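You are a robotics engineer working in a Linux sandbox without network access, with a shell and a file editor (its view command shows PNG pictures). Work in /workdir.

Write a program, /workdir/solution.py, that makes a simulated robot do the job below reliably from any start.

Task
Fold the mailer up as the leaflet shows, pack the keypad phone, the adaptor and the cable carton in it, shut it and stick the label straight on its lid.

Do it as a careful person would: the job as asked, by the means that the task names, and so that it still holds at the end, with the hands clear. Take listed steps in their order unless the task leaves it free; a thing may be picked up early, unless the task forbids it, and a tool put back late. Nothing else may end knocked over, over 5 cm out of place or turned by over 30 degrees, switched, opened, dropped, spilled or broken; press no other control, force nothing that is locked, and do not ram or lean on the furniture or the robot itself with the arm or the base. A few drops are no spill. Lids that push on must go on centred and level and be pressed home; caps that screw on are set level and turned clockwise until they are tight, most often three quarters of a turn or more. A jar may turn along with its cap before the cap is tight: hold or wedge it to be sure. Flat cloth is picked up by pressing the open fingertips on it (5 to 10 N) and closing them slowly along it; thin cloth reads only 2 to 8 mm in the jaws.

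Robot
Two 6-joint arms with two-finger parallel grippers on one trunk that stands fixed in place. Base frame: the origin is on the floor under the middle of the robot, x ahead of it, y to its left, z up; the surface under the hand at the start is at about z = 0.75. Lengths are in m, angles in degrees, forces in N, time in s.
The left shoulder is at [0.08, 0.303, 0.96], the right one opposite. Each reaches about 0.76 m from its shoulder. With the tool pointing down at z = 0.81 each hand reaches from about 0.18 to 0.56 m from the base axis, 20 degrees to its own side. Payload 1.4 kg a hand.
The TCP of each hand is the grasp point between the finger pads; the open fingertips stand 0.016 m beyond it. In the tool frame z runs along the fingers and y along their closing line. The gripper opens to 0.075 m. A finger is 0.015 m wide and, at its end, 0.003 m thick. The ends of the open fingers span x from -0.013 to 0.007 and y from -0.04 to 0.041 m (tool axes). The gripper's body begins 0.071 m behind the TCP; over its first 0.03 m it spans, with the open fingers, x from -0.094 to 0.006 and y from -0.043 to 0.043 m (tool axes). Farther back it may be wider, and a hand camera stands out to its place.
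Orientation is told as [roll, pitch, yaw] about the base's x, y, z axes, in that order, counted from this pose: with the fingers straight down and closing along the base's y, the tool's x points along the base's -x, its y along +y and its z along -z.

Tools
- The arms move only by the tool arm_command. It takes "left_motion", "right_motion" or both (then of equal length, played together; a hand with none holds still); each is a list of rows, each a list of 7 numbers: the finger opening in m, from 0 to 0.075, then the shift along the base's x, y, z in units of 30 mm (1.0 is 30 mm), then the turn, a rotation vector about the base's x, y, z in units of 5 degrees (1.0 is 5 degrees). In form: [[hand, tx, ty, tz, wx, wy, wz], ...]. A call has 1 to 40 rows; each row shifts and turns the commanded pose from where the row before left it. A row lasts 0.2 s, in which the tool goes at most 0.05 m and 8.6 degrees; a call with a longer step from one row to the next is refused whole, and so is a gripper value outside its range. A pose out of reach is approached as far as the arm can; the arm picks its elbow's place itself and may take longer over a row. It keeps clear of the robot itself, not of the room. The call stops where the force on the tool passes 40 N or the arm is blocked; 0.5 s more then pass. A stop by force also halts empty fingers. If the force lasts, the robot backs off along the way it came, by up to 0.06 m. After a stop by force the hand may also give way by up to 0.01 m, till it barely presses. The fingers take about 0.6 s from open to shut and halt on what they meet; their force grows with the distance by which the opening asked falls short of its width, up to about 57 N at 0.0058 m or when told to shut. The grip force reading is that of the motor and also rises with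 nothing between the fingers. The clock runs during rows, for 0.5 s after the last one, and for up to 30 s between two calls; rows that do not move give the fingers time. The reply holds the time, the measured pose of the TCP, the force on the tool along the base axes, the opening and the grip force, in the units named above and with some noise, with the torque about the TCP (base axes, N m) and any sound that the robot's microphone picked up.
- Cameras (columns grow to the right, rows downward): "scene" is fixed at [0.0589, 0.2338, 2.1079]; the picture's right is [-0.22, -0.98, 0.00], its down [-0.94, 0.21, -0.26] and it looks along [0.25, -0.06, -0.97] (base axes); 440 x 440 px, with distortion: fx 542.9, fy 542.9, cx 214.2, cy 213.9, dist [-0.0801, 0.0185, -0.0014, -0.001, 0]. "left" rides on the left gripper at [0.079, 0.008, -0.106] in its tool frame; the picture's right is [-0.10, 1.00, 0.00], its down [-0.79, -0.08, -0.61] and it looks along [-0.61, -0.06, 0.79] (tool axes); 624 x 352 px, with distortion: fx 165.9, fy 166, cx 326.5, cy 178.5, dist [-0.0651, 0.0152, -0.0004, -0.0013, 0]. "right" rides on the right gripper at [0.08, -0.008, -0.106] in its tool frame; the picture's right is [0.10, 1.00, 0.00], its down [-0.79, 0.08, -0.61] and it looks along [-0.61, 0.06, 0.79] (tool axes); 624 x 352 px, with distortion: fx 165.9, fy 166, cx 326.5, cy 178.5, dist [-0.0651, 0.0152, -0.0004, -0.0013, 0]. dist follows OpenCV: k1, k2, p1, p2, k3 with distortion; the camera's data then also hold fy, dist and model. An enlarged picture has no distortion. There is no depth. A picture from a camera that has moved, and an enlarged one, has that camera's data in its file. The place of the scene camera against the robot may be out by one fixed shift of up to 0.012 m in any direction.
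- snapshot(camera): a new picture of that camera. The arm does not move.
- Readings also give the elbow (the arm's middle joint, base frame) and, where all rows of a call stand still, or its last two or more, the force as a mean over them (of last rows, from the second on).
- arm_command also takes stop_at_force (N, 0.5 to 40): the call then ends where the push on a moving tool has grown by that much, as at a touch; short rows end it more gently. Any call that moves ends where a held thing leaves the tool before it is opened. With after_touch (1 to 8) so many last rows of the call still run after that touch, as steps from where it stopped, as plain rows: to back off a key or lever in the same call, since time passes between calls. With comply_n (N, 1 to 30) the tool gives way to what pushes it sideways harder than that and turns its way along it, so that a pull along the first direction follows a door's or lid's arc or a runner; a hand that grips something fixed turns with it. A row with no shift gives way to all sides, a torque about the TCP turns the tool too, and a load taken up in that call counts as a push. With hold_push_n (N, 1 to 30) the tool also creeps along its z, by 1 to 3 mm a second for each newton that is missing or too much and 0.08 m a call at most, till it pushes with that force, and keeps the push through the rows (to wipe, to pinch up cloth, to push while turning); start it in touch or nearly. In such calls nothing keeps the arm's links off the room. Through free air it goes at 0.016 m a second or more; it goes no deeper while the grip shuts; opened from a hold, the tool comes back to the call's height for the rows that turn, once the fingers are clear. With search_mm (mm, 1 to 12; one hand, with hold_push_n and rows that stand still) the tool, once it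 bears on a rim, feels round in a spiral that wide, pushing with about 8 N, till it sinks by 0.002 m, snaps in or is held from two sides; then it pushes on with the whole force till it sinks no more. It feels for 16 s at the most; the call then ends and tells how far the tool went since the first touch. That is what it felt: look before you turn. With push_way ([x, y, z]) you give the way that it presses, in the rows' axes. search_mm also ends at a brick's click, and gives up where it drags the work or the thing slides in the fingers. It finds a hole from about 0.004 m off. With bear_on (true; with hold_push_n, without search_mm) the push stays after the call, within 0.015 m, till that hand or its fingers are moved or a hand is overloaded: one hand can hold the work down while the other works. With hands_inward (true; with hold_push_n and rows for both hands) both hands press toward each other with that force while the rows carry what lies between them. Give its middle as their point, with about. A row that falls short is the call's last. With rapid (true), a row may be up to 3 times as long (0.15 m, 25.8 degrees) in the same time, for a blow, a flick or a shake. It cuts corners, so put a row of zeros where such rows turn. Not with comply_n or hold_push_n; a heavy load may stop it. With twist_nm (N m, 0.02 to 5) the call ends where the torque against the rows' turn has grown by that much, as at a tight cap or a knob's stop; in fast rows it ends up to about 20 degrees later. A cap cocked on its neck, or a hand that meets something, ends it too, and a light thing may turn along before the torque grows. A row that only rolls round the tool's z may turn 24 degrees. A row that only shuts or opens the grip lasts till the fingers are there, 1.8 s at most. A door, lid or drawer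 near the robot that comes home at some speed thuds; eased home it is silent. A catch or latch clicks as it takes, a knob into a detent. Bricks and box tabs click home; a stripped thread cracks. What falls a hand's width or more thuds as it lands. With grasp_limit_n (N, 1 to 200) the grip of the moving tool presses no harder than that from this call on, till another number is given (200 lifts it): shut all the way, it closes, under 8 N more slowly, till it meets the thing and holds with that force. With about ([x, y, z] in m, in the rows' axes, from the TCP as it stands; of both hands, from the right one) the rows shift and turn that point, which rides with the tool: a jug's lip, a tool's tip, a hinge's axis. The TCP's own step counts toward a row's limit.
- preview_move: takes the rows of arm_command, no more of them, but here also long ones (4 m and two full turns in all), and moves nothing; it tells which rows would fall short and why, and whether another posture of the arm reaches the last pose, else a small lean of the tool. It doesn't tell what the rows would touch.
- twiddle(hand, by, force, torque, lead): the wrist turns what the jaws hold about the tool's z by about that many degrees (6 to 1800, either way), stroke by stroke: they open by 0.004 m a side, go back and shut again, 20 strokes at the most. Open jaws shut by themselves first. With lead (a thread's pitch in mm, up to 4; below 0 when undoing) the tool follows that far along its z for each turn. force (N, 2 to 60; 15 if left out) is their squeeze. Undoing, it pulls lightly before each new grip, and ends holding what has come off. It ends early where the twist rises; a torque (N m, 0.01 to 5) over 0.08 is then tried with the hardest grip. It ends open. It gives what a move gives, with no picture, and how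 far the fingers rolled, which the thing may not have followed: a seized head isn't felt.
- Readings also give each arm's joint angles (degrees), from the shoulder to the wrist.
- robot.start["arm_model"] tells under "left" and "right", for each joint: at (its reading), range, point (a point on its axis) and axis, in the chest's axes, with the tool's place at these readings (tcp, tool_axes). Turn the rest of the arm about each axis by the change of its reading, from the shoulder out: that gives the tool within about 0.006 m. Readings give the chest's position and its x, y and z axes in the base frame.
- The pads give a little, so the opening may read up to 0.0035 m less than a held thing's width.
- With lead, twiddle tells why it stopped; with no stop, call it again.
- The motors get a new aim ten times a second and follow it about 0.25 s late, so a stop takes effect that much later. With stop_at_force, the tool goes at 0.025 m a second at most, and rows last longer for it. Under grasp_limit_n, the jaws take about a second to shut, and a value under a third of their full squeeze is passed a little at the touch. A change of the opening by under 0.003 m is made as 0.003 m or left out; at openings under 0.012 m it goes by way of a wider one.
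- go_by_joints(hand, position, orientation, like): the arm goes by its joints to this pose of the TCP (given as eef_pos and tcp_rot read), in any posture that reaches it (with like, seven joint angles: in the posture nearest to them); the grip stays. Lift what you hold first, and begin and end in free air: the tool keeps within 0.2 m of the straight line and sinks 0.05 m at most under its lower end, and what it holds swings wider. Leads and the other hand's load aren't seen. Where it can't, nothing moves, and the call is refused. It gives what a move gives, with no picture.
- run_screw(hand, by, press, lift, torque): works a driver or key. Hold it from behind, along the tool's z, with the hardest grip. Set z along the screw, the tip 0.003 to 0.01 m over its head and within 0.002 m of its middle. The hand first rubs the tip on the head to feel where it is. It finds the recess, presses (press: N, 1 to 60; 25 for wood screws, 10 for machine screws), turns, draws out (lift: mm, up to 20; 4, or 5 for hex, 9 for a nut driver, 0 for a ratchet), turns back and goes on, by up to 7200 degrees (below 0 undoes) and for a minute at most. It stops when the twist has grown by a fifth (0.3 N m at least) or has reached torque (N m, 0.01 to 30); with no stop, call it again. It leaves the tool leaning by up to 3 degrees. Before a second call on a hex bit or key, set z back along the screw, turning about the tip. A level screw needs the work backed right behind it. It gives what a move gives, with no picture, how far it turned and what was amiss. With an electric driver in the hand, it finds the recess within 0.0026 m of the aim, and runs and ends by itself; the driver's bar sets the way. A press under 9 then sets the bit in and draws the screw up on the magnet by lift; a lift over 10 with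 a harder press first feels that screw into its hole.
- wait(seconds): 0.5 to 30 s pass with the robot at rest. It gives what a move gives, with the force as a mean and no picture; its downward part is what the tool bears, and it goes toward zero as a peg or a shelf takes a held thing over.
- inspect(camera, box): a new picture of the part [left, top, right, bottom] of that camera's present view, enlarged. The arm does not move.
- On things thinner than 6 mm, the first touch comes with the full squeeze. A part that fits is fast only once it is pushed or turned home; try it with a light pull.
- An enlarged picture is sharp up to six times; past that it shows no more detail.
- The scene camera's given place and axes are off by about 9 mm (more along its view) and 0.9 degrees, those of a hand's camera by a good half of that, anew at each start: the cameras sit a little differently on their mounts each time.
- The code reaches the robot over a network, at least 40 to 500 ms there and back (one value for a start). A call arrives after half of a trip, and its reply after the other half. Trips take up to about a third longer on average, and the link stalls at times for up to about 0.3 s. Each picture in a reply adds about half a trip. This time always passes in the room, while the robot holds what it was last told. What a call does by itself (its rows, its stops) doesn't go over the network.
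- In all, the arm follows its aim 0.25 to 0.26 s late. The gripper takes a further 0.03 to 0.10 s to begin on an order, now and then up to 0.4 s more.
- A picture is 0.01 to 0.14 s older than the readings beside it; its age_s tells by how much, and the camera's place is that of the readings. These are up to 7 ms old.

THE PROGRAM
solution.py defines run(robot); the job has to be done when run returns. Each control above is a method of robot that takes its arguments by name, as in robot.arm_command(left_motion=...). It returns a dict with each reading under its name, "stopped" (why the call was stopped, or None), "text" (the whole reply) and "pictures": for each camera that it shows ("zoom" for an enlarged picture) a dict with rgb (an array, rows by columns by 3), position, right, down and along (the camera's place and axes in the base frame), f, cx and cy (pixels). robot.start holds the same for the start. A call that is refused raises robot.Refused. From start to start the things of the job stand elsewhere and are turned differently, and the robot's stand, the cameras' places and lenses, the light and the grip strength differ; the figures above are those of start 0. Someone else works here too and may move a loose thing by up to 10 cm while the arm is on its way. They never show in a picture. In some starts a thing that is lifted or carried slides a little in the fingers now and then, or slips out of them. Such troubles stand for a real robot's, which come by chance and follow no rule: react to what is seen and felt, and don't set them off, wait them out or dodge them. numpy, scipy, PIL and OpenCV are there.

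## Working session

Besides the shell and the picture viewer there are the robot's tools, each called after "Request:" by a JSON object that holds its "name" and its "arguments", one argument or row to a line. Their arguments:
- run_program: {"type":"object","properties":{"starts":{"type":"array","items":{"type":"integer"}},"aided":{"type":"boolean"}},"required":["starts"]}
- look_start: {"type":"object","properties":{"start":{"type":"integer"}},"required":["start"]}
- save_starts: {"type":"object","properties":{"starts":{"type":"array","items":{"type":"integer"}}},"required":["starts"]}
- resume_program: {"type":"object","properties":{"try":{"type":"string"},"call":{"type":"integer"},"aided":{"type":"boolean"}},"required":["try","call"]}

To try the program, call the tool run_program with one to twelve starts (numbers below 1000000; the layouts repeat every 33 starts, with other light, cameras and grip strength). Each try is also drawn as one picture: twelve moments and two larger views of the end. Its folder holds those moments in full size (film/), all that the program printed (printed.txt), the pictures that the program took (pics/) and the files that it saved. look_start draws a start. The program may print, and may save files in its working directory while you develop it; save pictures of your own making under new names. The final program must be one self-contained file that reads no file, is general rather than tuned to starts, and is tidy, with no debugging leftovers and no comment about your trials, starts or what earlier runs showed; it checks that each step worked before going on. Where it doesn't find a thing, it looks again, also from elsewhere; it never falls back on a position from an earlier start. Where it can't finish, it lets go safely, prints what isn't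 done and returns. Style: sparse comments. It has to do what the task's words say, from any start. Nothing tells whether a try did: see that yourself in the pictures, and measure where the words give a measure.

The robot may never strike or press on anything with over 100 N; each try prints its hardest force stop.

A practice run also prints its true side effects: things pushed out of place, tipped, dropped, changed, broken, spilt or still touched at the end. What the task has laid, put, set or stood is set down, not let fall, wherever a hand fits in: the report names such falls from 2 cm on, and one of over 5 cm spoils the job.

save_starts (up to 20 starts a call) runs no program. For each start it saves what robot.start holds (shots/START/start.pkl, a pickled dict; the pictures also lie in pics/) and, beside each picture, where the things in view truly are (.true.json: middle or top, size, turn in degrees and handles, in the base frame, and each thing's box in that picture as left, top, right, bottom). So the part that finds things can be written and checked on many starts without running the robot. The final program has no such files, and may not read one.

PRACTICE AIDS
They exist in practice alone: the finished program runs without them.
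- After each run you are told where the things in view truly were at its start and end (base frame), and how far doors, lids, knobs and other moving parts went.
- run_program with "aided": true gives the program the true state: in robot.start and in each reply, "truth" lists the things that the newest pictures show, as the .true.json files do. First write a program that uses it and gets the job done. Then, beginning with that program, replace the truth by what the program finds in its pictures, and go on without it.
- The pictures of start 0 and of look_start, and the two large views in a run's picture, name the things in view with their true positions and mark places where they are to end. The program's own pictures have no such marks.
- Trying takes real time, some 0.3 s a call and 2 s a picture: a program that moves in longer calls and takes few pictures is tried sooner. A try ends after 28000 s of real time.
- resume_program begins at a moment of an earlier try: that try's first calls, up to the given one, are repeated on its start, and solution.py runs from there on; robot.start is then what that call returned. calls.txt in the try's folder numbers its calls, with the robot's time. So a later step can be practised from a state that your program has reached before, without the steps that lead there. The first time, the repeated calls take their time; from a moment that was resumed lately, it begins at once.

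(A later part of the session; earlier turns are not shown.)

```bash
cd /workdir && cat src/c_map.py src/c_room.py; ls tools runs | tail -60
```

```text
def corners_of(u0, u1, v0, v1, z=0.0):
    return np.array([(u0, v0, z), (u1, v0, z), (u1, v1, z), (u0, v1, z)])


def oblong(length, width, grow=0.0):
    return -length / 2 - grow, length / 2 + grow, -width / 2 - grow, width / 2 + grow


def ramp(a, low, high):
    return np.clip((a - low) / (high - low), 0, 1).astype(np.float32)


class Map:
    """A picture laid out flat at some height over the bench, with its colours sorted."""

    def __init__(self, view, centre, radius, cell, z=0.0):
        steps = cell * np.arange(-int(radius / cell), int(radius / cell) + 1)
        self.x, self.y = np.meshgrid(centre[0] + steps, centre[1] + steps, indexing="ij")
        px = view.project(np.dstack([self.x, self.y, np.full_like(self.x, BENCH + z)]))
        hue = view.sample(view.hue, px)
        self.cell, self.seen = cell, view.shows(px)
        self.light = view.sample(view.log, px)[..., 1]
        self.warm = ramp(hue[..., 1] - hue[..., 0], 0.26, 0.44) * self.seen
        self.green = ramp(hue[..., 0], 0.05, 0.13) * ramp(hue.sum(2), -0.12, -0.02) * self.seen
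        self.red = cv2.blur(hue[..., 0] + 0.48 * hue[..., 1], (3, 3)) < -0.035
        self.wood = (hue[..., 1] - hue[..., 0] > 0.56) & self.seen
        self.cold = (1 - self.warm) * self.seen
        self.plain = self.cold * (1 - self.green)
        self.white = self.plain * ramp(self.light, -0.05, 0.15)
        self.dark = self.plain * ramp(self.light, -0.15, -0.4)

    def cells(self, P):
        return (np.asarray(P)[..., :2] - (self.x[0, 0], self.y[0, 0])) / self.cell

    def painted(self, *polygons):
        mask = np.zeros(self.x.shape, np.uint8)
        for corners in polygons:
            cv2.fillPoly(mask, [np.round(self.cells(corners)[:, ::-1] * 8).astype(np.int32)], 1, shift=3)
        return mask > 0

    def mean(self, layer, frame, box):
        return layer[self.painted(frame.out(corners_of(*box)))].mean()

    def match(self, parts, yaws):
        """The frame in which these (layer, box, box to leave out) fit best, and their mean fit."""
        n = int(max(np.hypot(*corners_of(*box)[:, :2].T).max() for _, box, _ in parts) / self.cell) + 1
        grid, best = self.cell * np.moveaxis(np.mgrid[-n:n + 1, -n:n + 1], 0, 2), (-1.0,)
        for yaw in yaws:
            u, v = np.moveaxis(grid @ rz(yaw)[:2, :2], 2, 0)

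            def inside(u0, u1, v0, v1):
                return ramp(np.min([u - u0, u1 - u, v - v0, v1 - v], 0), -self.cell / 2, self.cell / 2)

            score = 0
            for layer, box, hole in parts:
                kernel = inside(*box) - (inside(*hole) if hole else 0)
                score += cv2.filter2D(layer.astype(np.float32), -1, kernel / kernel.sum(), borderType=cv2.BORDER_CONSTANT)
            peak = np.unravel_index(score.argmax(), score.shape)
            best = max(best, (score[peak] / len(parts), self.x[peak], self.y[peak], yaw))
        return best[0], Frame(*best[1:])


class Thing:
    """One of the things to pack: its body's size, its colour, and how far pins stand out at one end."""

    def __init__(self, name, length, width, height, colour, pins=0.0):
        self.name, self.length, self.width, self.height, self.colour, self.pins = name, length, width, height, colour, pins
        self.frame, self.doubts = None, 0

    def box(self, grow=0.0):
        u0, u1, v0, v1 = oblong(self.length, self.width, grow)
        return u0, u1 + self.pins, v0, v1

    def fingers(self):
        return oblong(0.04, self.width + 0.044)

    def match(self, top, yaws, colour=None):
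        body = oblong(self.length, self.width)
        return top.match([(getattr(top, colour or self.colour), body, None), (top.warm, oblong(self.length, self.width, 0.014), body)], yaws)

    def search(self, view, centre, radius):
        return self.match(Map(view, centre, radius, 0.004, self.height / 2), range(-90, 90, 10))

    def in_place(self, view):
        score, frame = self.match(Map(view, self.frame.o, 0.11, 0.003, self.height / 2), self.frame.yaw + np.arange(-24, 25, 6), "cold")
        return score > 0.72 and frame.near(self.frame, 0.022, 15)

    def refine(self, view, rough):
        top = Map(view, rough.o, 0.09, 0.0015, self.height / 2)
        score, frame = self.match(top, rough.yaw + np.arange(-12, 13, 2))
        ends = [Frame(*frame.o[:2], frame.yaw + turn) for turn in (0, 180)]
        beyond = (self.length / 2 + 0.008, self.length / 2 + 0.018, -0.013, 0.013)
        return score, min(ends, key=lambda f: top.mean(top.warm, f, beyond))


def things_to_pack():
    return [Thing("keypad phone", 0.108, 0.047, 0.017, "plain"), Thing("adaptor", 0.052, 0.038, 0.023, "white", 0.02),
            Thing("cable carton", 0.064, 0.042, 0.018, "green")]


LABEL = (0.064, 0.09)
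FEEDER_HEIGHT = 0.075
FEEDER = (-0.032, 0.112, -0.061, 0.061)


def search_label(view, centre, radius):
    """The white label with its dark feeder behind it."""
    top, sheet = Map(view, centre, radius, 0.004, FEEDER_HEIGHT), oblong(*LABEL)
    paper = cv2.morphologyEx(top.white, cv2.MORPH_CLOSE, np.ones((3, 3), np.uint8))
    return top.match([(paper, sheet, None), (top.dark, (0.036, 0.1, -0.055, 0.055), None),
                      (1 - paper, oblong(*LABEL, 0.012), sheet)], range(-90, 91, 6))


def fit_label(view, frame, z, spread, reaches):
    """Fits the label's edges; gives its frame, its height, and the share of its edges that was found."""
    corners = corners_of(*oblong(*LABEL))
    s = np.linspace(0.06, 0.94, 16)[:, None]
    edge = np.concatenate([a + s * (b - a) for a, b in zip(corners, np.roll(corners, -1, 0))])
    way = np.repeat(np.roll(corners, -1, 0) - corners, len(s), 0) / 100
    whiteness = view.log[..., 2]

    def shown(x, P=edge):
        return view.project(frame.out(P @ expm(x[3:]).T + x[:3] + (0, 0, z)))

    x = np.zeros(6)
    for reach in reaches:
        px = shown(x)
        normal = (shown(x, edge + way) - px)[:, ::-1] * (-1, 1)
        normal *= np.sign(((px - px.mean(0)) * normal).sum(1))[:, None] / np.linalg.norm(normal, axis=1)[:, None]
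        steps = np.arange(-reach - 2, reach + 2.1, 0.5)
        line = np.exp(view.sample(whiteness, px[:, None] + normal[:, None] * steps[:, None]))
        paper = np.percentile(line[:, :len(steps) // 2], 85)
        drop = (np.minimum(line[:, :-8], paper) - line[:, 8:]) / paper
        strong = (drop > 0.6 * drop.max(1, keepdims=True)) & (drop > 0.15)
        last = drop.shape[1] - 1 - strong[:, ::-1].argmax(1)
        near = strong & (np.arange(drop.shape[1]) > last[:, None] - 10)
        found = near.any(1)
        offset = (near * drop) @ steps[4:-4] / np.maximum((near * drop).sum(1), 1e-6)
        seen = px + normal * offset[:, None]

        def misses(x):
            return np.r_[((shown(x) - seen) * normal).sum(1) * found, 2 * x / spread]

        x = least_squares(misses, x, x_scale=spread, loss="cauchy", f_scale=max(1.0, reach / 6)).x
    share = (found & (abs(misses(x)[:-6]) < 1.5)).mean()
    return Frame(*frame.out(x[:3])[:2], frame.yaw + np.degrees(x[5])), z + x[2], share


BLANK = ((-0.117, 0.117, -0.142, 0.142), (-0.056, 0.056, -0.231, 0.231), (0.117, 0.278, -0.08, 0.08),
         (0.125, 0.21, -0.139, 0.139))
MIDDLE = vec(0.05, 0, 0)


def outline_points(boxes, spacing=0.012):
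    rings = [corners_of(*box)[:, :2] for box in boxes]
    return np.concatenate([np.linspace(a, b, int(np.linalg.norm(b - a) / spacing) + 1, False)
                           for ring in rings for a, b in zip(ring, np.roll(ring, -1, 0))])


def hand_cloud(w):
    """Points on the fingers, the gripper and its camera, in the tool frame."""
    rings = [(corners_of(x, 0.006, *sorted((s * w / 2, s * (w / 2 + t)))), z) for s in (1, -1)
             for z, x, t in ((TIP, -0.005, 0.003), (0.004, -0.016, 0.006), (-0.009, -0.028, 0.009), (-0.034, -0.055, 0.017))]
    rings += [(corners_of(-0.094, 0.006, -0.045, 0.045), z) for z in (-0.06, -0.083)]
    rings += [(corners_of(-0.075, 0.1, -0.025, 0.025), z) for z in (-0.1, -0.135)]
    rings += [(corners_of(-0.08, 0, -0.045, 0.045), z) for z in (-0.17, -0.21)]
    return np.concatenate([np.linspace(a, b, int(np.linalg.norm(b - a) / 0.015) + 1, False) + (0, 0, z)
                           for ring, z in rings for a, b in zip(ring, np.roll(ring, -1, 0))])


class Stage:
    """A part of the work: where the arms can do it, and the room that it takes on the bench and above.

    Each row of reach holds a heading and the least and most x and y; front must stay on the bench.
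    """

    def __init__(self, reach, best, low, tall, front):
        self.low, self.tall, self.front = low, tall, front
        reach, frames = np.array(reach, float), []
        for yaw in np.arange(reach[0, 0], reach[-1, 0] + 1, 5):
            x0, x1, y0, y1 = (np.interp(yaw, reach[:, 0], column) for column in reach.T[1:])
            frames += [(x, y, yaw) for x in np.arange(np.ceil(x0 * 200), x1 * 200 + 0.1) / 200
                       for y in np.arange(np.ceil(y0 * 100), y1 * 100 + 0.1) / 100]
        self.frames = np.array(frames)
        self.unease = (((self.frames - best) / (0.06, 0.12, 30)) ** 2).sum(1)


STAGES = {
    "flat": Stage(((0, 0.37, 0.415, -0.01, 0.05), (10, 0.37, 0.43, -0.03, 0.09), (20, 0.365, 0.41, -0.01, 0.09)), (0.405, 0.02, 3),
                  BLANK + ((-0.165, -0.11, -0.08, 0.1), (0.15, 0.2, 0.1, 0.165), (0.06, 0.115, 0.2, 0.235)),
                  ((-0.03, 0.09, -0.255, -0.2), (0, 0.25, 0.14, 0.295)), (-0.062, 0.09)),
    "ears": Stage(((0, 0.385, 0.43, -0.04, 0.05), (10, 0.4, 0.44, -0.04, 0.11)), (0.41, 0.02, 3),
                  (BLANK[1], (-0.125, 0.095, -0.15, 0.175)),
                  ((-0.14, 0.05, -0.295, 0.295), (0.05, 0.085, -0.23, 0.23), (0.085, 0.185, 0.1, 0.29)), (-0.056, 0.05)),
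    "left": Stage(((-5, 0.385, 0.44, -0.09, 0.1), (0, 0.385, 0.44, -0.09, 0.12), (10, 0.395, 0.44, -0.09, 0.12)), (0.41, 0.02, 0),
                  (BLANK[1], (-0.06, 0.06, 0.2, 0.255), (-0.135, -0.1, 0.295, 0.325)), ((-0.16, 0.055, 0.2, 0.365),), (-0.056, 0.05)),
    "right": Stage(((0, 0.385, 0.44, -0.06, 0.18), (10, 0.39, 0.44, -0.06, 0.18)), (0.41, 0.02, 0),
                   ((-0.06, 0.06, -0.255, 0.13),), ((-0.16, 0.055, -0.375, -0.2),), (-0.056, 0.05)),
    "pack": Stage(((0, 0.385, 0.43, -0.05, 0.1), (10, 0.385, 0.43, -0.05, 0.1)), (0.41, -0.02, 3),
                  ((-0.06, 0.06, -0.1, 0.13),), ((0.04, 0.08, -0.14, 0.14), (-0.06, 0.06, -0.14, 0.2)), (-0.056, 0.05)),
    "shut": Stage(((5, 0.37, 0.415, 0.06, 0.12), (10, 0.37, 0.415, 0.06, 0.12)), (0.39, 0.075, 7),
                  ((-0.06, 0.06, -0.1, 0.1),), ((-0.11, 0, -0.25, 0.25),), (-0.056, 0.05)),
}


class Room:
    """The distances from what stands on the bench, and the plans that keep the work clear of it."""

    def __init__(self, view, mailer, things, label):
        top = self.top = Map(view, (0.5, 0.04), 0.6, 0.005)
        blank = top.painted(*mailer.polygons().values())
        across = ~blank & (abs(top.y - 0.05) < 0.35)
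        share = (top.wood & across).sum(1) / across.sum(1)
        self.edge = top.x[(share < 0.35) & (top.x[:, 0] < 0.4), 0].max() + 0.003
        known = top.painted(*(t.frame.out(corners_of(*t.box(0.015))) for t in things))
        known |= cv2.dilate(blank.astype(np.uint8), np.ones((5, 5), np.uint8)) > 0
        clutter = (~top.wood & ~known & (top.x > self.edge + 0.012)).astype(np.uint8)
        _, labels, stats, _ = cv2.connectedComponentsWithStats(clutter)
        clutter &= stats[labels, cv2.CC_STAT_AREA] > 12
        feeder = top.painted(label.out(corners_of(*FEEDER)))
        self.tall = self.distances((cv2.morphologyEx(clutter, cv2.MORPH_OPEN, np.ones((6, 6), np.uint8)) > 0) | feeder)
        plinths = top.red & (self.tall < 0.035) & (self.distances(feeder) > 0.05) & ~known
        self.low = self.distances((clutter > 0) | feeder | plinths)

    def distances(self, mask):
        mask[0, 0] = True
        return ((distance_transform_edt(~mask) - distance_transform_edt(mask)) * self.top.cell).astype(np.float32)

    def around(self, *things):
        return self.distances(self.top.painted(*(t.frame.out(corners_of(*t.box())) for t in things)))

    def read(self, field, P):
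        i, j = np.moveaxis(self.top.cells(P).astype(np.float32), 2, 0)
        return cv2.remap(field, j, i, cv2.INTER_LINEAR, borderMode=cv2.BORDER_REPLICATE)

    def clearance(self, P):
        return min(np.maximum(self.read(field, P[None]), P[:, 2] - BENCH - height).min()
                   for field, height in ((self.low, 0.016), (self.tall, 0.2)))

    @staticmethod
    def spread(frames, points):
        c, s = cos(frames[:, 2:]), sin(frames[:, 2:])
        u, v = np.atleast_2d(points).T
        return np.dstack([frames[:, :1] + c * u - s * v, frames[:, 1:2] + s * u + c * v])

    def gap(self, field, frames, boxes):
        """For each frame, how near these boxes come to what the field measures."""
        return self.read(field, self.spread(frames, outline_points(boxes))).min(1)

    def crowding(self, field, frames, boxes, margin=0.022):
        return (np.maximum(margin - self.gap(field, frames, boxes), 0) / 0.012) ** 2

    def covering(self, field, frames, boxes, thing):
        inside = np.zeros(len(frames), bool)
        d = thing.frame.o[:2] - frames[:, :2]
        c, s = cos(frames[:, 2]), sin(frames[:, 2])
        u, v = c * d[:, 0] + s * d[:, 1], c * d[:, 1] - s * d[:, 0]
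        for u0, u1, v0, v1 in boxes:
            inside |= (u0 < u) & (u < u1) & (v0 < v) & (v < v1)
        return inside | (self.gap(field, frames, boxes) < 0.014)

    def plan(self, start, things):
        """A frame for each stage, a way for the blank to the first, and the things that must give way."""
        fields, own, hits = [self.around(t) for t in things], [], []
        for stage in STAGES.values():
            over = self.edge - self.spread(stage.frames, stage.front)[:, 0, 0]
            own.append(stage.unease + (np.maximum(over, 0) / 0.008) ** 2 + self.crowding(self.low, stage.frames, stage.low)
                       + self.crowding(self.tall, stage.frames, stage.tall))
            hits.append(np.array([self.covering(f, stage.frames, stage.low, t) for f, t in zip(fields, things)]))
        hits[-1][:] = False
        lattice = Lattice(self, start, fields, things)
        best = (np.inf,)
        for stay in map(np.array, itertools.product((1, 0), repeat=len(things))):
            costs = [c + 30 * stay @ h for c, h in zip(own, hits)]
            for k, stage in reversed(list(enumerate(STAGES.values()))[:-1]):
                costs[k] = costs[k] + (self.carrying(stage.frames, list(STAGES.values())[k + 1].frames) + costs[k + 1]).min(1)
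            frames, cost = [], costs[0].min() + 2.5 * (1 - stay).sum()
            for stage, c in zip(STAGES.values(), costs):
                frames.append(stage.frames[(c + (self.carrying(frames[-1][None], stage.frames)[0] if frames else 0)).argmin()])
            effort, way = lattice.way(frames[0], stay)
            if cost + effort < best[0]:
                best = cost + effort, dict(zip(STAGES, frames)), way, [t for t, s in zip(things, stay) if not s]
        return best

    def way(self, start, goal, things):
        return Lattice(self, start, [self.around(t) for t in things], things).way(goal, np.ones(len(things)))[1]

    def needed(self, frames, way):
        """The distance from the part of the bench that this plan needs."""
        rings = [Frame(*f).out(corners_of(*box)) for f in way for box in BLANK]
        rings += [Frame(*f).out(corners_of(*box)) for name, f in frames.items() if name != "shut" for box in STAGES[name].low]
        return self.distances(self.top.painted(*rings))

    def spots(self, thing, needed, others):
        """Places for a thing, the best first: clear of the work, with room for the fingers."""
        frames = np.moveaxis(np.mgrid[0.27:0.68:0.01, 0.04:0.5:0.01, -90:90:15], 0, 3).reshape(-1, 3)
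        frames = frames[self.gap(np.minimum(needed, self.low), frames, [(0, 0.002, 0, 0.002)]) > 0.02]
        body, fingers = [oblong(thing.length + 2 * thing.pins, thing.width)], [thing.fingers()]
        near = np.minimum(self.around(*others), self.low)
        over = self.edge + 0.015 - self.spread(frames, outline_points(body))[..., 0].min(1)
        cost = (self.crowding(needed, frames, body, 0.025) + 8 * self.crowding(near, frames, body + fingers, 0.016)
                + self.crowding(self.tall, frames, [(-0.13, 0.06, -0.06, 0.06)], 0.01) + (np.maximum(over, 0) / 0.01) ** 2
                + (((frames - (0.45, 0.3, -10)) / (0.3, 0.4, 150)) ** 2).sum(1))
        for other in others:
            cost += self.crowding(self.distances(self.top.painted(other.frame.out(corners_of(*other.fingers())))), frames, body, 0.012)
        return [(cost[k], Frame(*frames[k])) for k in cost.argsort()[:400]]

    @staticmethod
    def carrying(a, b):
        far = np.linalg.norm((a[:, None] - b) / (0.2, 0.3, 40), axis=2)
        return far + 0.3 * (far > 1e-6)


class Lattice:
    """The places and headings through which the flat blank can be slid."""

    STEP = vec(0.01, 0.015, 7.5)

    def __init__(self, room, start, fields, things):
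        self.origin = vec(*start.out(MIDDLE)[:2], start.yaw)
        low = np.minimum(np.ceil(((max(0.33, room.edge + 0.07), -0.15) - self.origin[:2]) / self.STEP[:2]), 0)
        high = np.maximum(np.floor(((0.54, 0.18) - self.origin[:2]) / self.STEP[:2]), 0)
        cells = np.moveaxis(np.mgrid[low[0]:high[0] + 1, low[1]:high[1] + 1, -28:29], 0, 3).reshape(-1, 3)
        self.middles = self.origin + cells * self.STEP
        self.frames = np.c_[room.spread(self.middles, -MIDDLE[:2])[:, 0], self.middles[:, 2]]
        self.crowding = np.concatenate([room.crowding(room.low, f, BLANK, 0.018) for f in np.array_split(self.frames, 4)])
        self.hits = np.array([np.concatenate([room.covering(field, f, BLANK, t) for f in np.array_split(self.frames, 4)])
                              for field, t in zip(fields, things)])
        self.first = abs(cells).sum(1).argmin()
        self.hits &= abs(cells).max(1) > 1
        self.pairs = cKDTree(cells).query_pairs(1.8, output_type="ndarray").T
        self.lengths = np.linalg.norm((cells[self.pairs[0]] - cells[self.pairs[1]]) * self.STEP * (1, 1, 0.002), axis=1)

    def way(self, goal, stay):
        toll = 1 + 3 * self.crowding + 300 * stay @ self.hits
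        graph = csr_matrix((self.lengths * toll[self.pairs].mean(0), self.pairs), (len(toll),) * 2)
        effort, before = dijkstra(graph, False, self.first, True)
        off = self.frames - goal
        off[:, 2] = wrap(off[:, 2])
        node = (effort + 1000 * np.linalg.norm(off * (1, 1, 0.002), axis=1)).argmin()
        way, total = [self.frames[node] - off[node]], effort[node]
        while before[node] >= 0:
            node = before[node]
            way.append(self.frames[node])
        return 4 * total, np.array(way[::-1])
080_start101
080_start108
080_start119
080_start127
080_start131
080_start22
081_start22
082_start22
083_start22
084_start22
085_start0
085_start11
085_start119
085_start127
085_start131
085_start17
085_start2
085_start22
085_start4
085_start5
086_start22
087_start0
087_start108
087_start109
087_start11
087_start119
087_start127
087_start131
087_start17
087_start2
087_start22
087_start4
087_start5

tools:
calib.py
calib2.py
chk.py
data.py
dry.py
drysum.py
ed.py
env.py
foot.py
geo.py
layouts.py
mont.py
montage.py
opt.py
pic.py
t_blank.py
t_body.py
t_body2.py
t_body3.py
t_fric.py
t_pack.py
t_room.py
t_stiff.py
t_things.py
tips.py
```

```bash
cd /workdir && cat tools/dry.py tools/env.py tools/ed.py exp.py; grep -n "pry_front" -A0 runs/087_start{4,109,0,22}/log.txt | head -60
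```

```text
exec(open('/workdir/tools/opt.py').read())
class _S: parts={"mailer back wall":{"now":0}}
SPY=_S()
LOG=[]; TAG=['']
def fake_move(self, step=0.02, turn=6.0, rest=0, options=None, **paths):
    for h,p in paths.items():
        p=list(p) if isinstance(p,(list,tuple)) else [p]
        a=self.arm[h]
        for pose in p:
            n=max(1,int(np.linalg.norm(pose.p-a.aim.p)/.05))
            for i in range(n-1): a.q,_=a.inverse(a.aim.towards(pose,(i+1)/n),a.q)
            for _ in range(2):
                q,miss=a.inverse(pose,a.q); a.q=q
                if miss<.001: break
            a.aim=pose; a.reading=pose
            LOG.append((TAG[0],h,pose,q,miss))
    self.reply=dict(self.reply,left_grasp_force=20,right_grasp_force=20,stopped=None)
    return True
def fake_follow(self,hand,poses,*a,**k): return fake_move(self,**{hand:poses})
Folder.pinches=lambda s,h:True
Job.measure=lambda s,*n:(Mailer(s.frame,s.mailer.folds|{'back':87}),1)
Rig.move=fake_move; Rig.follow=fake_follow
def mk(x,y,yaw,folds):
    j=job(x,y,yaw); j.mailer.folds|=folds
    for a in j.arm.values(): a.errors=a.errors*0
    j.park(*HANDS); del LOG[:]; return j
UPF={'front':86,'back':84}
def hold_ears(j,h): j.take_ears(h)
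STEPS={
 'pry':({},lambda j:j.pry_front()),
 'crack':({},lambda j:(j.crack_back(),j.raise_back())),
 'lears':({'front':50,'back':82},lambda j:(j.take_front('right'),j.fold_ear('left','back',True),j.fold_ear('left','front'),j.stand_back(),j.clamp_ears('left'),j.release('right'))),
 'rears':(UPF,lambda j:(j.take_ears('left'),j.fold_ear('right','back'),j.fold_ear('right','front'),j.take_ears('right'))),
 'lroll':(UPF,lambda j:(j.take_ears('right'),j.raise_side('left'),j.roll_side('left'))),
 'rroll':(UPF,lambda j:(j.take_ears('left'),j.raise_side('right'),j.roll_side('right'),j.release('right'),j.release('left'))),
 'shut':(TRAY,lambda j:(j.hold_front('left'),j.fold_tuck(),j.fold_wing('right'),j.park('right'),j.release('left',.026),j.park('left'),j.hold_front('right'),j.fold_wing('left'),j.park('left'),j.release('right',.026),j.park('right'),j.shut_lid(),j.press_lid())),
}
def cmd(a,pose,q):
    p,R=a.forward(q+a.forward(q)[2].T@pose.load/a.STIFFNESS)[:2]; return Pose(p,R,0)
def rate(name,x,y,yaw):
    folds,f=STEPS[name]; j=mk(x,y,yaw,folds); f(j)
    L=[l for l in LOG if l[2].p[2]<.955 or abs(l[2].p[1])<.46]
    miss=max(l[4] for l in L); dk=min(deck(cmd(j.arm[l[1]],l[2],l[3])) for l in L)
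    marg=min(np.degrees(min((l[3]-j.arm[l[1]].limits[:,0]).min(),(j.arm[l[1]].limits[:,1]-l[3]).min())) for l in L)
    return miss*1000,dk*1000,marg
if sys.argv[0]=='dry.py':
    for name in sys.argv[1:]:
        print('=====',name,'(miss/deck/jointmargin)',flush=True)
        for yaw in (-20,-10,0,10,20,30):
            print('yaw',yaw,' y:',*['%9d'%y for y in (-90,-60,-30,0,30,60,90,120)])
            for x in (.34,.36,.38,.40,.42,.44,.46):
                out=[]
                for y in (-.09,-.06,-.03,0,.03,.06,.09,.12):
                    m,d,g=rate(name,x,y,yaw); out.append('%9s'%(('M%.0f'%m if m>1.5 else '')+('D%.0f'%d if d<0 else '') or 'ok%.0f'%g))
                print('   x=%.2f '%x,*out,flush=True)
import sys,pickle,time,glob; sys.path.insert(0,'/workdir/tools')
exec(''.join(open(f).read() for f in sorted(glob.glob('/workdir/src/*.py'))))
np.set_printoptions(precision=3,suppress=True,linewidth=200)
START=pickle.load(open('/workdir/shots/22/start.pkl','rb'))
class Ed:
    def __init__(s,p): s.p='/workdir/'+p; s.s=open(s.p).read()
    def __call__(s,a,b):
        assert s.s.count(a)==1,(s.s.count(a),a)
        s.s=s.s.replace(a,b); open(s.p,'w').write(s.s)
def run(robot): steps(robot)
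runs/087_start4/log.txt:112:159 pry_front+8 L[-78 57 40] F[-1 2 1] w74 m[2 -9 2] -1 
--
runs/087_start4/log.txt:117:163 pry_front+10 L[-80 61 3] F[1 -1 2] w74 m[2 -9 2] -1 
runs/087_start4/log.txt:118:164 pry_front+12 L[-82 62 -1] F[-1 -3 25] w73 g8 m[2 -9 1] -1 
runs/087_start4/log.txt:119:165 pry_front+16 L[-76 62 13] F[-2 1 15] w71 m[2 -9 1] -1 fw=3
runs/087_start4/log.txt:120:166 pry_front+21 L[-79 60 76] F[1 -2 0] w75 m[2 -9 2] -1 fw=3
runs/087_start4/log.txt:121:   .pry_front False
--
runs/087_start109/log.txt:77:123 pry_front+8 L[-80 58 43] F[-2 3 1] w75 m[2 -2 2] -0 
--
runs/087_start109/log.txt:80:125 pry_front+10 L[-82 61 1] F[0 -1 1] w75 m[2 -2 2] -0 
runs/087_start109/log.txt:81:126 pry_front+12 L[-82 63 -2] F[-2 -2 24] w72 g5 m[1 -2 1] -0 
runs/087_start109/log.txt:82:127 pry_front+12 L[-82 63 -2] F[-5 1 22] w71 g15 m[1 -2 1] -0 
runs/087_start109/log.txt:83:128 pry_front+16 L[-78 63 12] F[-3 1 15] w70 g8 m[1 -2 1] -0 fw=24
runs/087_start109/log.txt:84:129 pry_front+16 L[-72 63 18] F[-4 2 15] w68 m[1 -2 1] -0 fw=12
runs/087_start109/log.txt:85:130 pry_front+21 L[-80 61 76] F[2 -2 0] w75 m[1 -2 2] -0 fw=12
runs/087_start109/log.txt:86:   .pry_front True
--
runs/087_start0/log.txt:35:83 pry_front+8 L[-80 60 40] F[0 0 0] w75 m[2 -1 2] 0 
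--
runs/087_start0/log.txt:37:85 pry_front+10 L[-82 62 1] F[-1 -1 26] w75 m[2 -1 1] 0 
runs/087_start0/log.txt:38:86 pry_front+12 L[-83 62 1] F[-3 0 27] w73 g4 m[1 -1 1] 0 
runs/087_start0/log.txt:39:87 pry_front+12 L[-82 62 1] F[-7 1 27] w71 g13 m[1 -1 1] 0 
runs/087_start0/log.txt:40:88 pry_front+16 L[-78 62 15] F[-4 0 17] w69 g4 m[1 -1 1] 0 fw=25
runs/087_start0/log.txt:41:89 pry_front+16 L[-74 62 21] F[-3 0 16] w68 m[1 -1 1] 0 fw=10
runs/087_start0/log.txt:42:90 pry_front+21 L[-79 59 79] F[1 -1 0] w75 m[1 -1 2] 0 fw=10
runs/087_start0/log.txt:43:   .pry_front True
--
runs/087_start22/log.txt:27:74 pry_front+8 L[-80 58 42] F[-3 2 0] w75 m[10 -3 2] -1 
--
runs/087_start22/log.txt:30:77 pry_front+10 L[-85 62 -2] F[-4 -1 22] w75 m[10 -3 1] -1 
runs/087_start22/log.txt:31:78 pry_front+12 L[-83 62 -2] F[-2 -2 23] w71 m[10 -3 1] -1 
runs/087_start22/log.txt:32:79 pry_front+12 L[-82 62 -2] F[-5 -1 23] w70 g9 m[10 -3 1] -1 
runs/087_start22/log.txt:33:80 pry_front+16 L[-78 62 12] F[-4 0 13] w69 g2 m[10 -3 1] -1 fw=25
runs/087_start22/log.txt:34:81 pry_front+16 L[-73 62 19] F[-1 -1 15] w68 m[10 -3 1] -1 fw=7
runs/087_start22/log.txt:35:82 pry_front+21 L[-82 60 76] F[2 -2 -1] w75 m[10 -3 2] -1 fw=7
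runs/087_start22/log.txt:36:   .pry_front True
```

```bash
cd /workdir && for s in 4 109 127 5; do echo "=== $s"; grep -A14 "pry_front+8" runs/087_start$s/log.txt | head -16 | cut -c1-250; done; tail -5 runs/087_start4/calls.txt; sed -n '158,166p' runs/087_start4/calls.txt | cut -c1-400
```

```text
=== 4
159 pry_front+8 L[-78 57 40] F[-1 2 1] w74 m[2 -9 2] -1 
160 follow+5 L[-79 60 7] F[0 1 0] w74 m[2 -9 2] -1 
161 follow+5 L[-80 62 9] F[0 -1 -1] w74 m[2 -9 2] -1 
162 follow+5 L[-80 60 9] F[1 -3 -2] w74 m[2 -9 2] -1 
  [163] STOP stopped in row 3 (left hand): the force on the tool passed its limit at 40 N (the readings are from after the stop); the commanded pose is now the measured one [1.1, -0.2, 1.9] [-0.5, -0.6, -0.1]
163 pry_front+10 L[-80 61 3] F[1 -1 2] w74 m[2 -9 2] -1 
164 pry_front+12 L[-82 62 -1] F[-1 -3 25] w73 g8 m[2 -9 1] -1 
165 pry_front+16 L[-76 62 13] F[-2 1 15] w71 m[2 -9 1] -1 fw=3
166 pry_front+21 L[-79 60 76] F[1 -2 0] w75 m[2 -9 2] -1 fw=3
   .pry_front False
   .measure {} 0.95 (0.355 0.036 23) [-0.0, -0.0]
    return _wrapfunc(a, 'round', decimals=decimals, out=out)
    return _wrapit(obj, method, *args, **kwds)
=== 109
123 pry_front+8 L[-80 58 43] F[-2 3 1] w75 m[2 -2 2] -0 
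124 follow+5 L[-81 59 10] F[1 -1 1] w75 m[2 -2 2] -0 
  [125] STOP stopped in row 3 (left hand): the force on the tool passed its limit at 40 N (the readings are from after the stop); the commanded pose is now the measured one [0.5, -1.2, 0.6] [0.3, -0.5, -0.6]
125 pry_front+10 L[-82 61 1] F[0 -1 1] w75 m[2 -2 2] -0 
126 pry_front+12 L[-82 63 -2] F[-2 -2 24] w72 g5 m[1 -2 1] -0 
127 pry_front+12 L[-82 63 -2] F[-5 1 22] w71 g15 m[1 -2 1] -0 
128 pry_front+16 L[-78 63 12] F[-3 1 15] w70 g8 m[1 -2 1] -0 fw=24
129 pry_front+16 L[-72 63 18] F[-4 2 15] w68 m[1 -2 1] -0 fw=12
130 pry_front+21 L[-80 61 76] F[2 -2 0] w75 m[1 -2 2] -0 fw=12
   .pry_front True
   .measure {} 0.87 (0.409 -0.031 8) [0.0, -0.0]
    return _wrapfunc(a, 'round', decimals=decimals, out=out)
    return _wrapit(obj, method, *args, **kwds)
=== 127
103 pry_front+8 L[-80 59 40] F[-1 2 1] w75 m[4 0 2] 1 
104 follow+5 L[-81 59 7] F[1 1 2] w75 m[4 0 2] 1 
105 follow+5 L[-81 60 8] F[1 -1 -2] w75 m[4 0 2] 1 
106 pry_front+10 L[-85 61 0] F[-2 0 22] w74 m[4 0 1] 1 
107 pry_front+12 L[-83 61 -1] F[-3 -1 24] w71 m[4 0 1] 1 
108 pry_front+12 L[-82 61 0] F[-5 1 24] w70 g8 m[4 0 1] 1 
109 pry_front+16 L[-78 61 13] F[-3 0 14] w68 m[4 0 1] 1 fw=4
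110 pry_front+21 L[-80 59 78] F[2 -2 0] w75 m[4 0 2] 1 fw=4
   .pry_front False
   .measure {} 0.95 (0.397 0.052 -1) [-0.0, 0.0]
    return _wrapfunc(a, 'round', decimals=decimals, out=out)
    return _wrapit(obj, method, *args, **kwds)
=== 5
106 pry_front+8 L[-79 57 40] F[-2 3 0] w75 m[12 2 2] 0 
107 follow+5 L[-82 59 8] F[0 0 1] w75 m[12 2 2] 0 
108 follow+5 L[-82 61 9] F[-1 1 0] w75 m[12 2 2] 0 
109 pry_front+10 L[-84 59 0] F[1 -2 23] w75 m[12 2 1] 0 
110 pry_front+12 L[-84 59 0] F[-1 0 27] w72 g4 m[11 2 1] 0 
111 pry_front+12 L[-83 59 0] F[-4 0 23] w70 g11 m[11 2 1] 0 
112 pry_front+16 L[-78 60 13] F[-4 1 16] w69 g5 m[11 2 1] 0 fw=25
113 pry_front+16 L[-73 60 20] F[-2 0 13] w68 m[11 2 1] 0 fw=8
114 pry_front+21 L[-82 58 77] F[1 0 0] w75 m[11 2 2] 0 fw=8
   .pry_front True
   .measure {} 0.92 (0.366 0.069 3) [-0.0, 0.0]
    return _wrapfunc(a, 'round', decimals=decimals, out=out)
    return _wrapit(obj, method, *args, **kwds)
182 346.1 s arm_command
183 347.8 s arm_command
184 349.4 s arm_command
185 350.8 s arm_command
186 352.4 s arm_command
158 300.4 s inspect
159 305.1 s arm_command
160 306.8 s arm_command
161 307.9 s arm_command
162 309.1 s arm_command
163 310.6 s arm_command
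164 312.6 s arm_command
165 314.4 s arm_command
166 317.7 s arm_command
```

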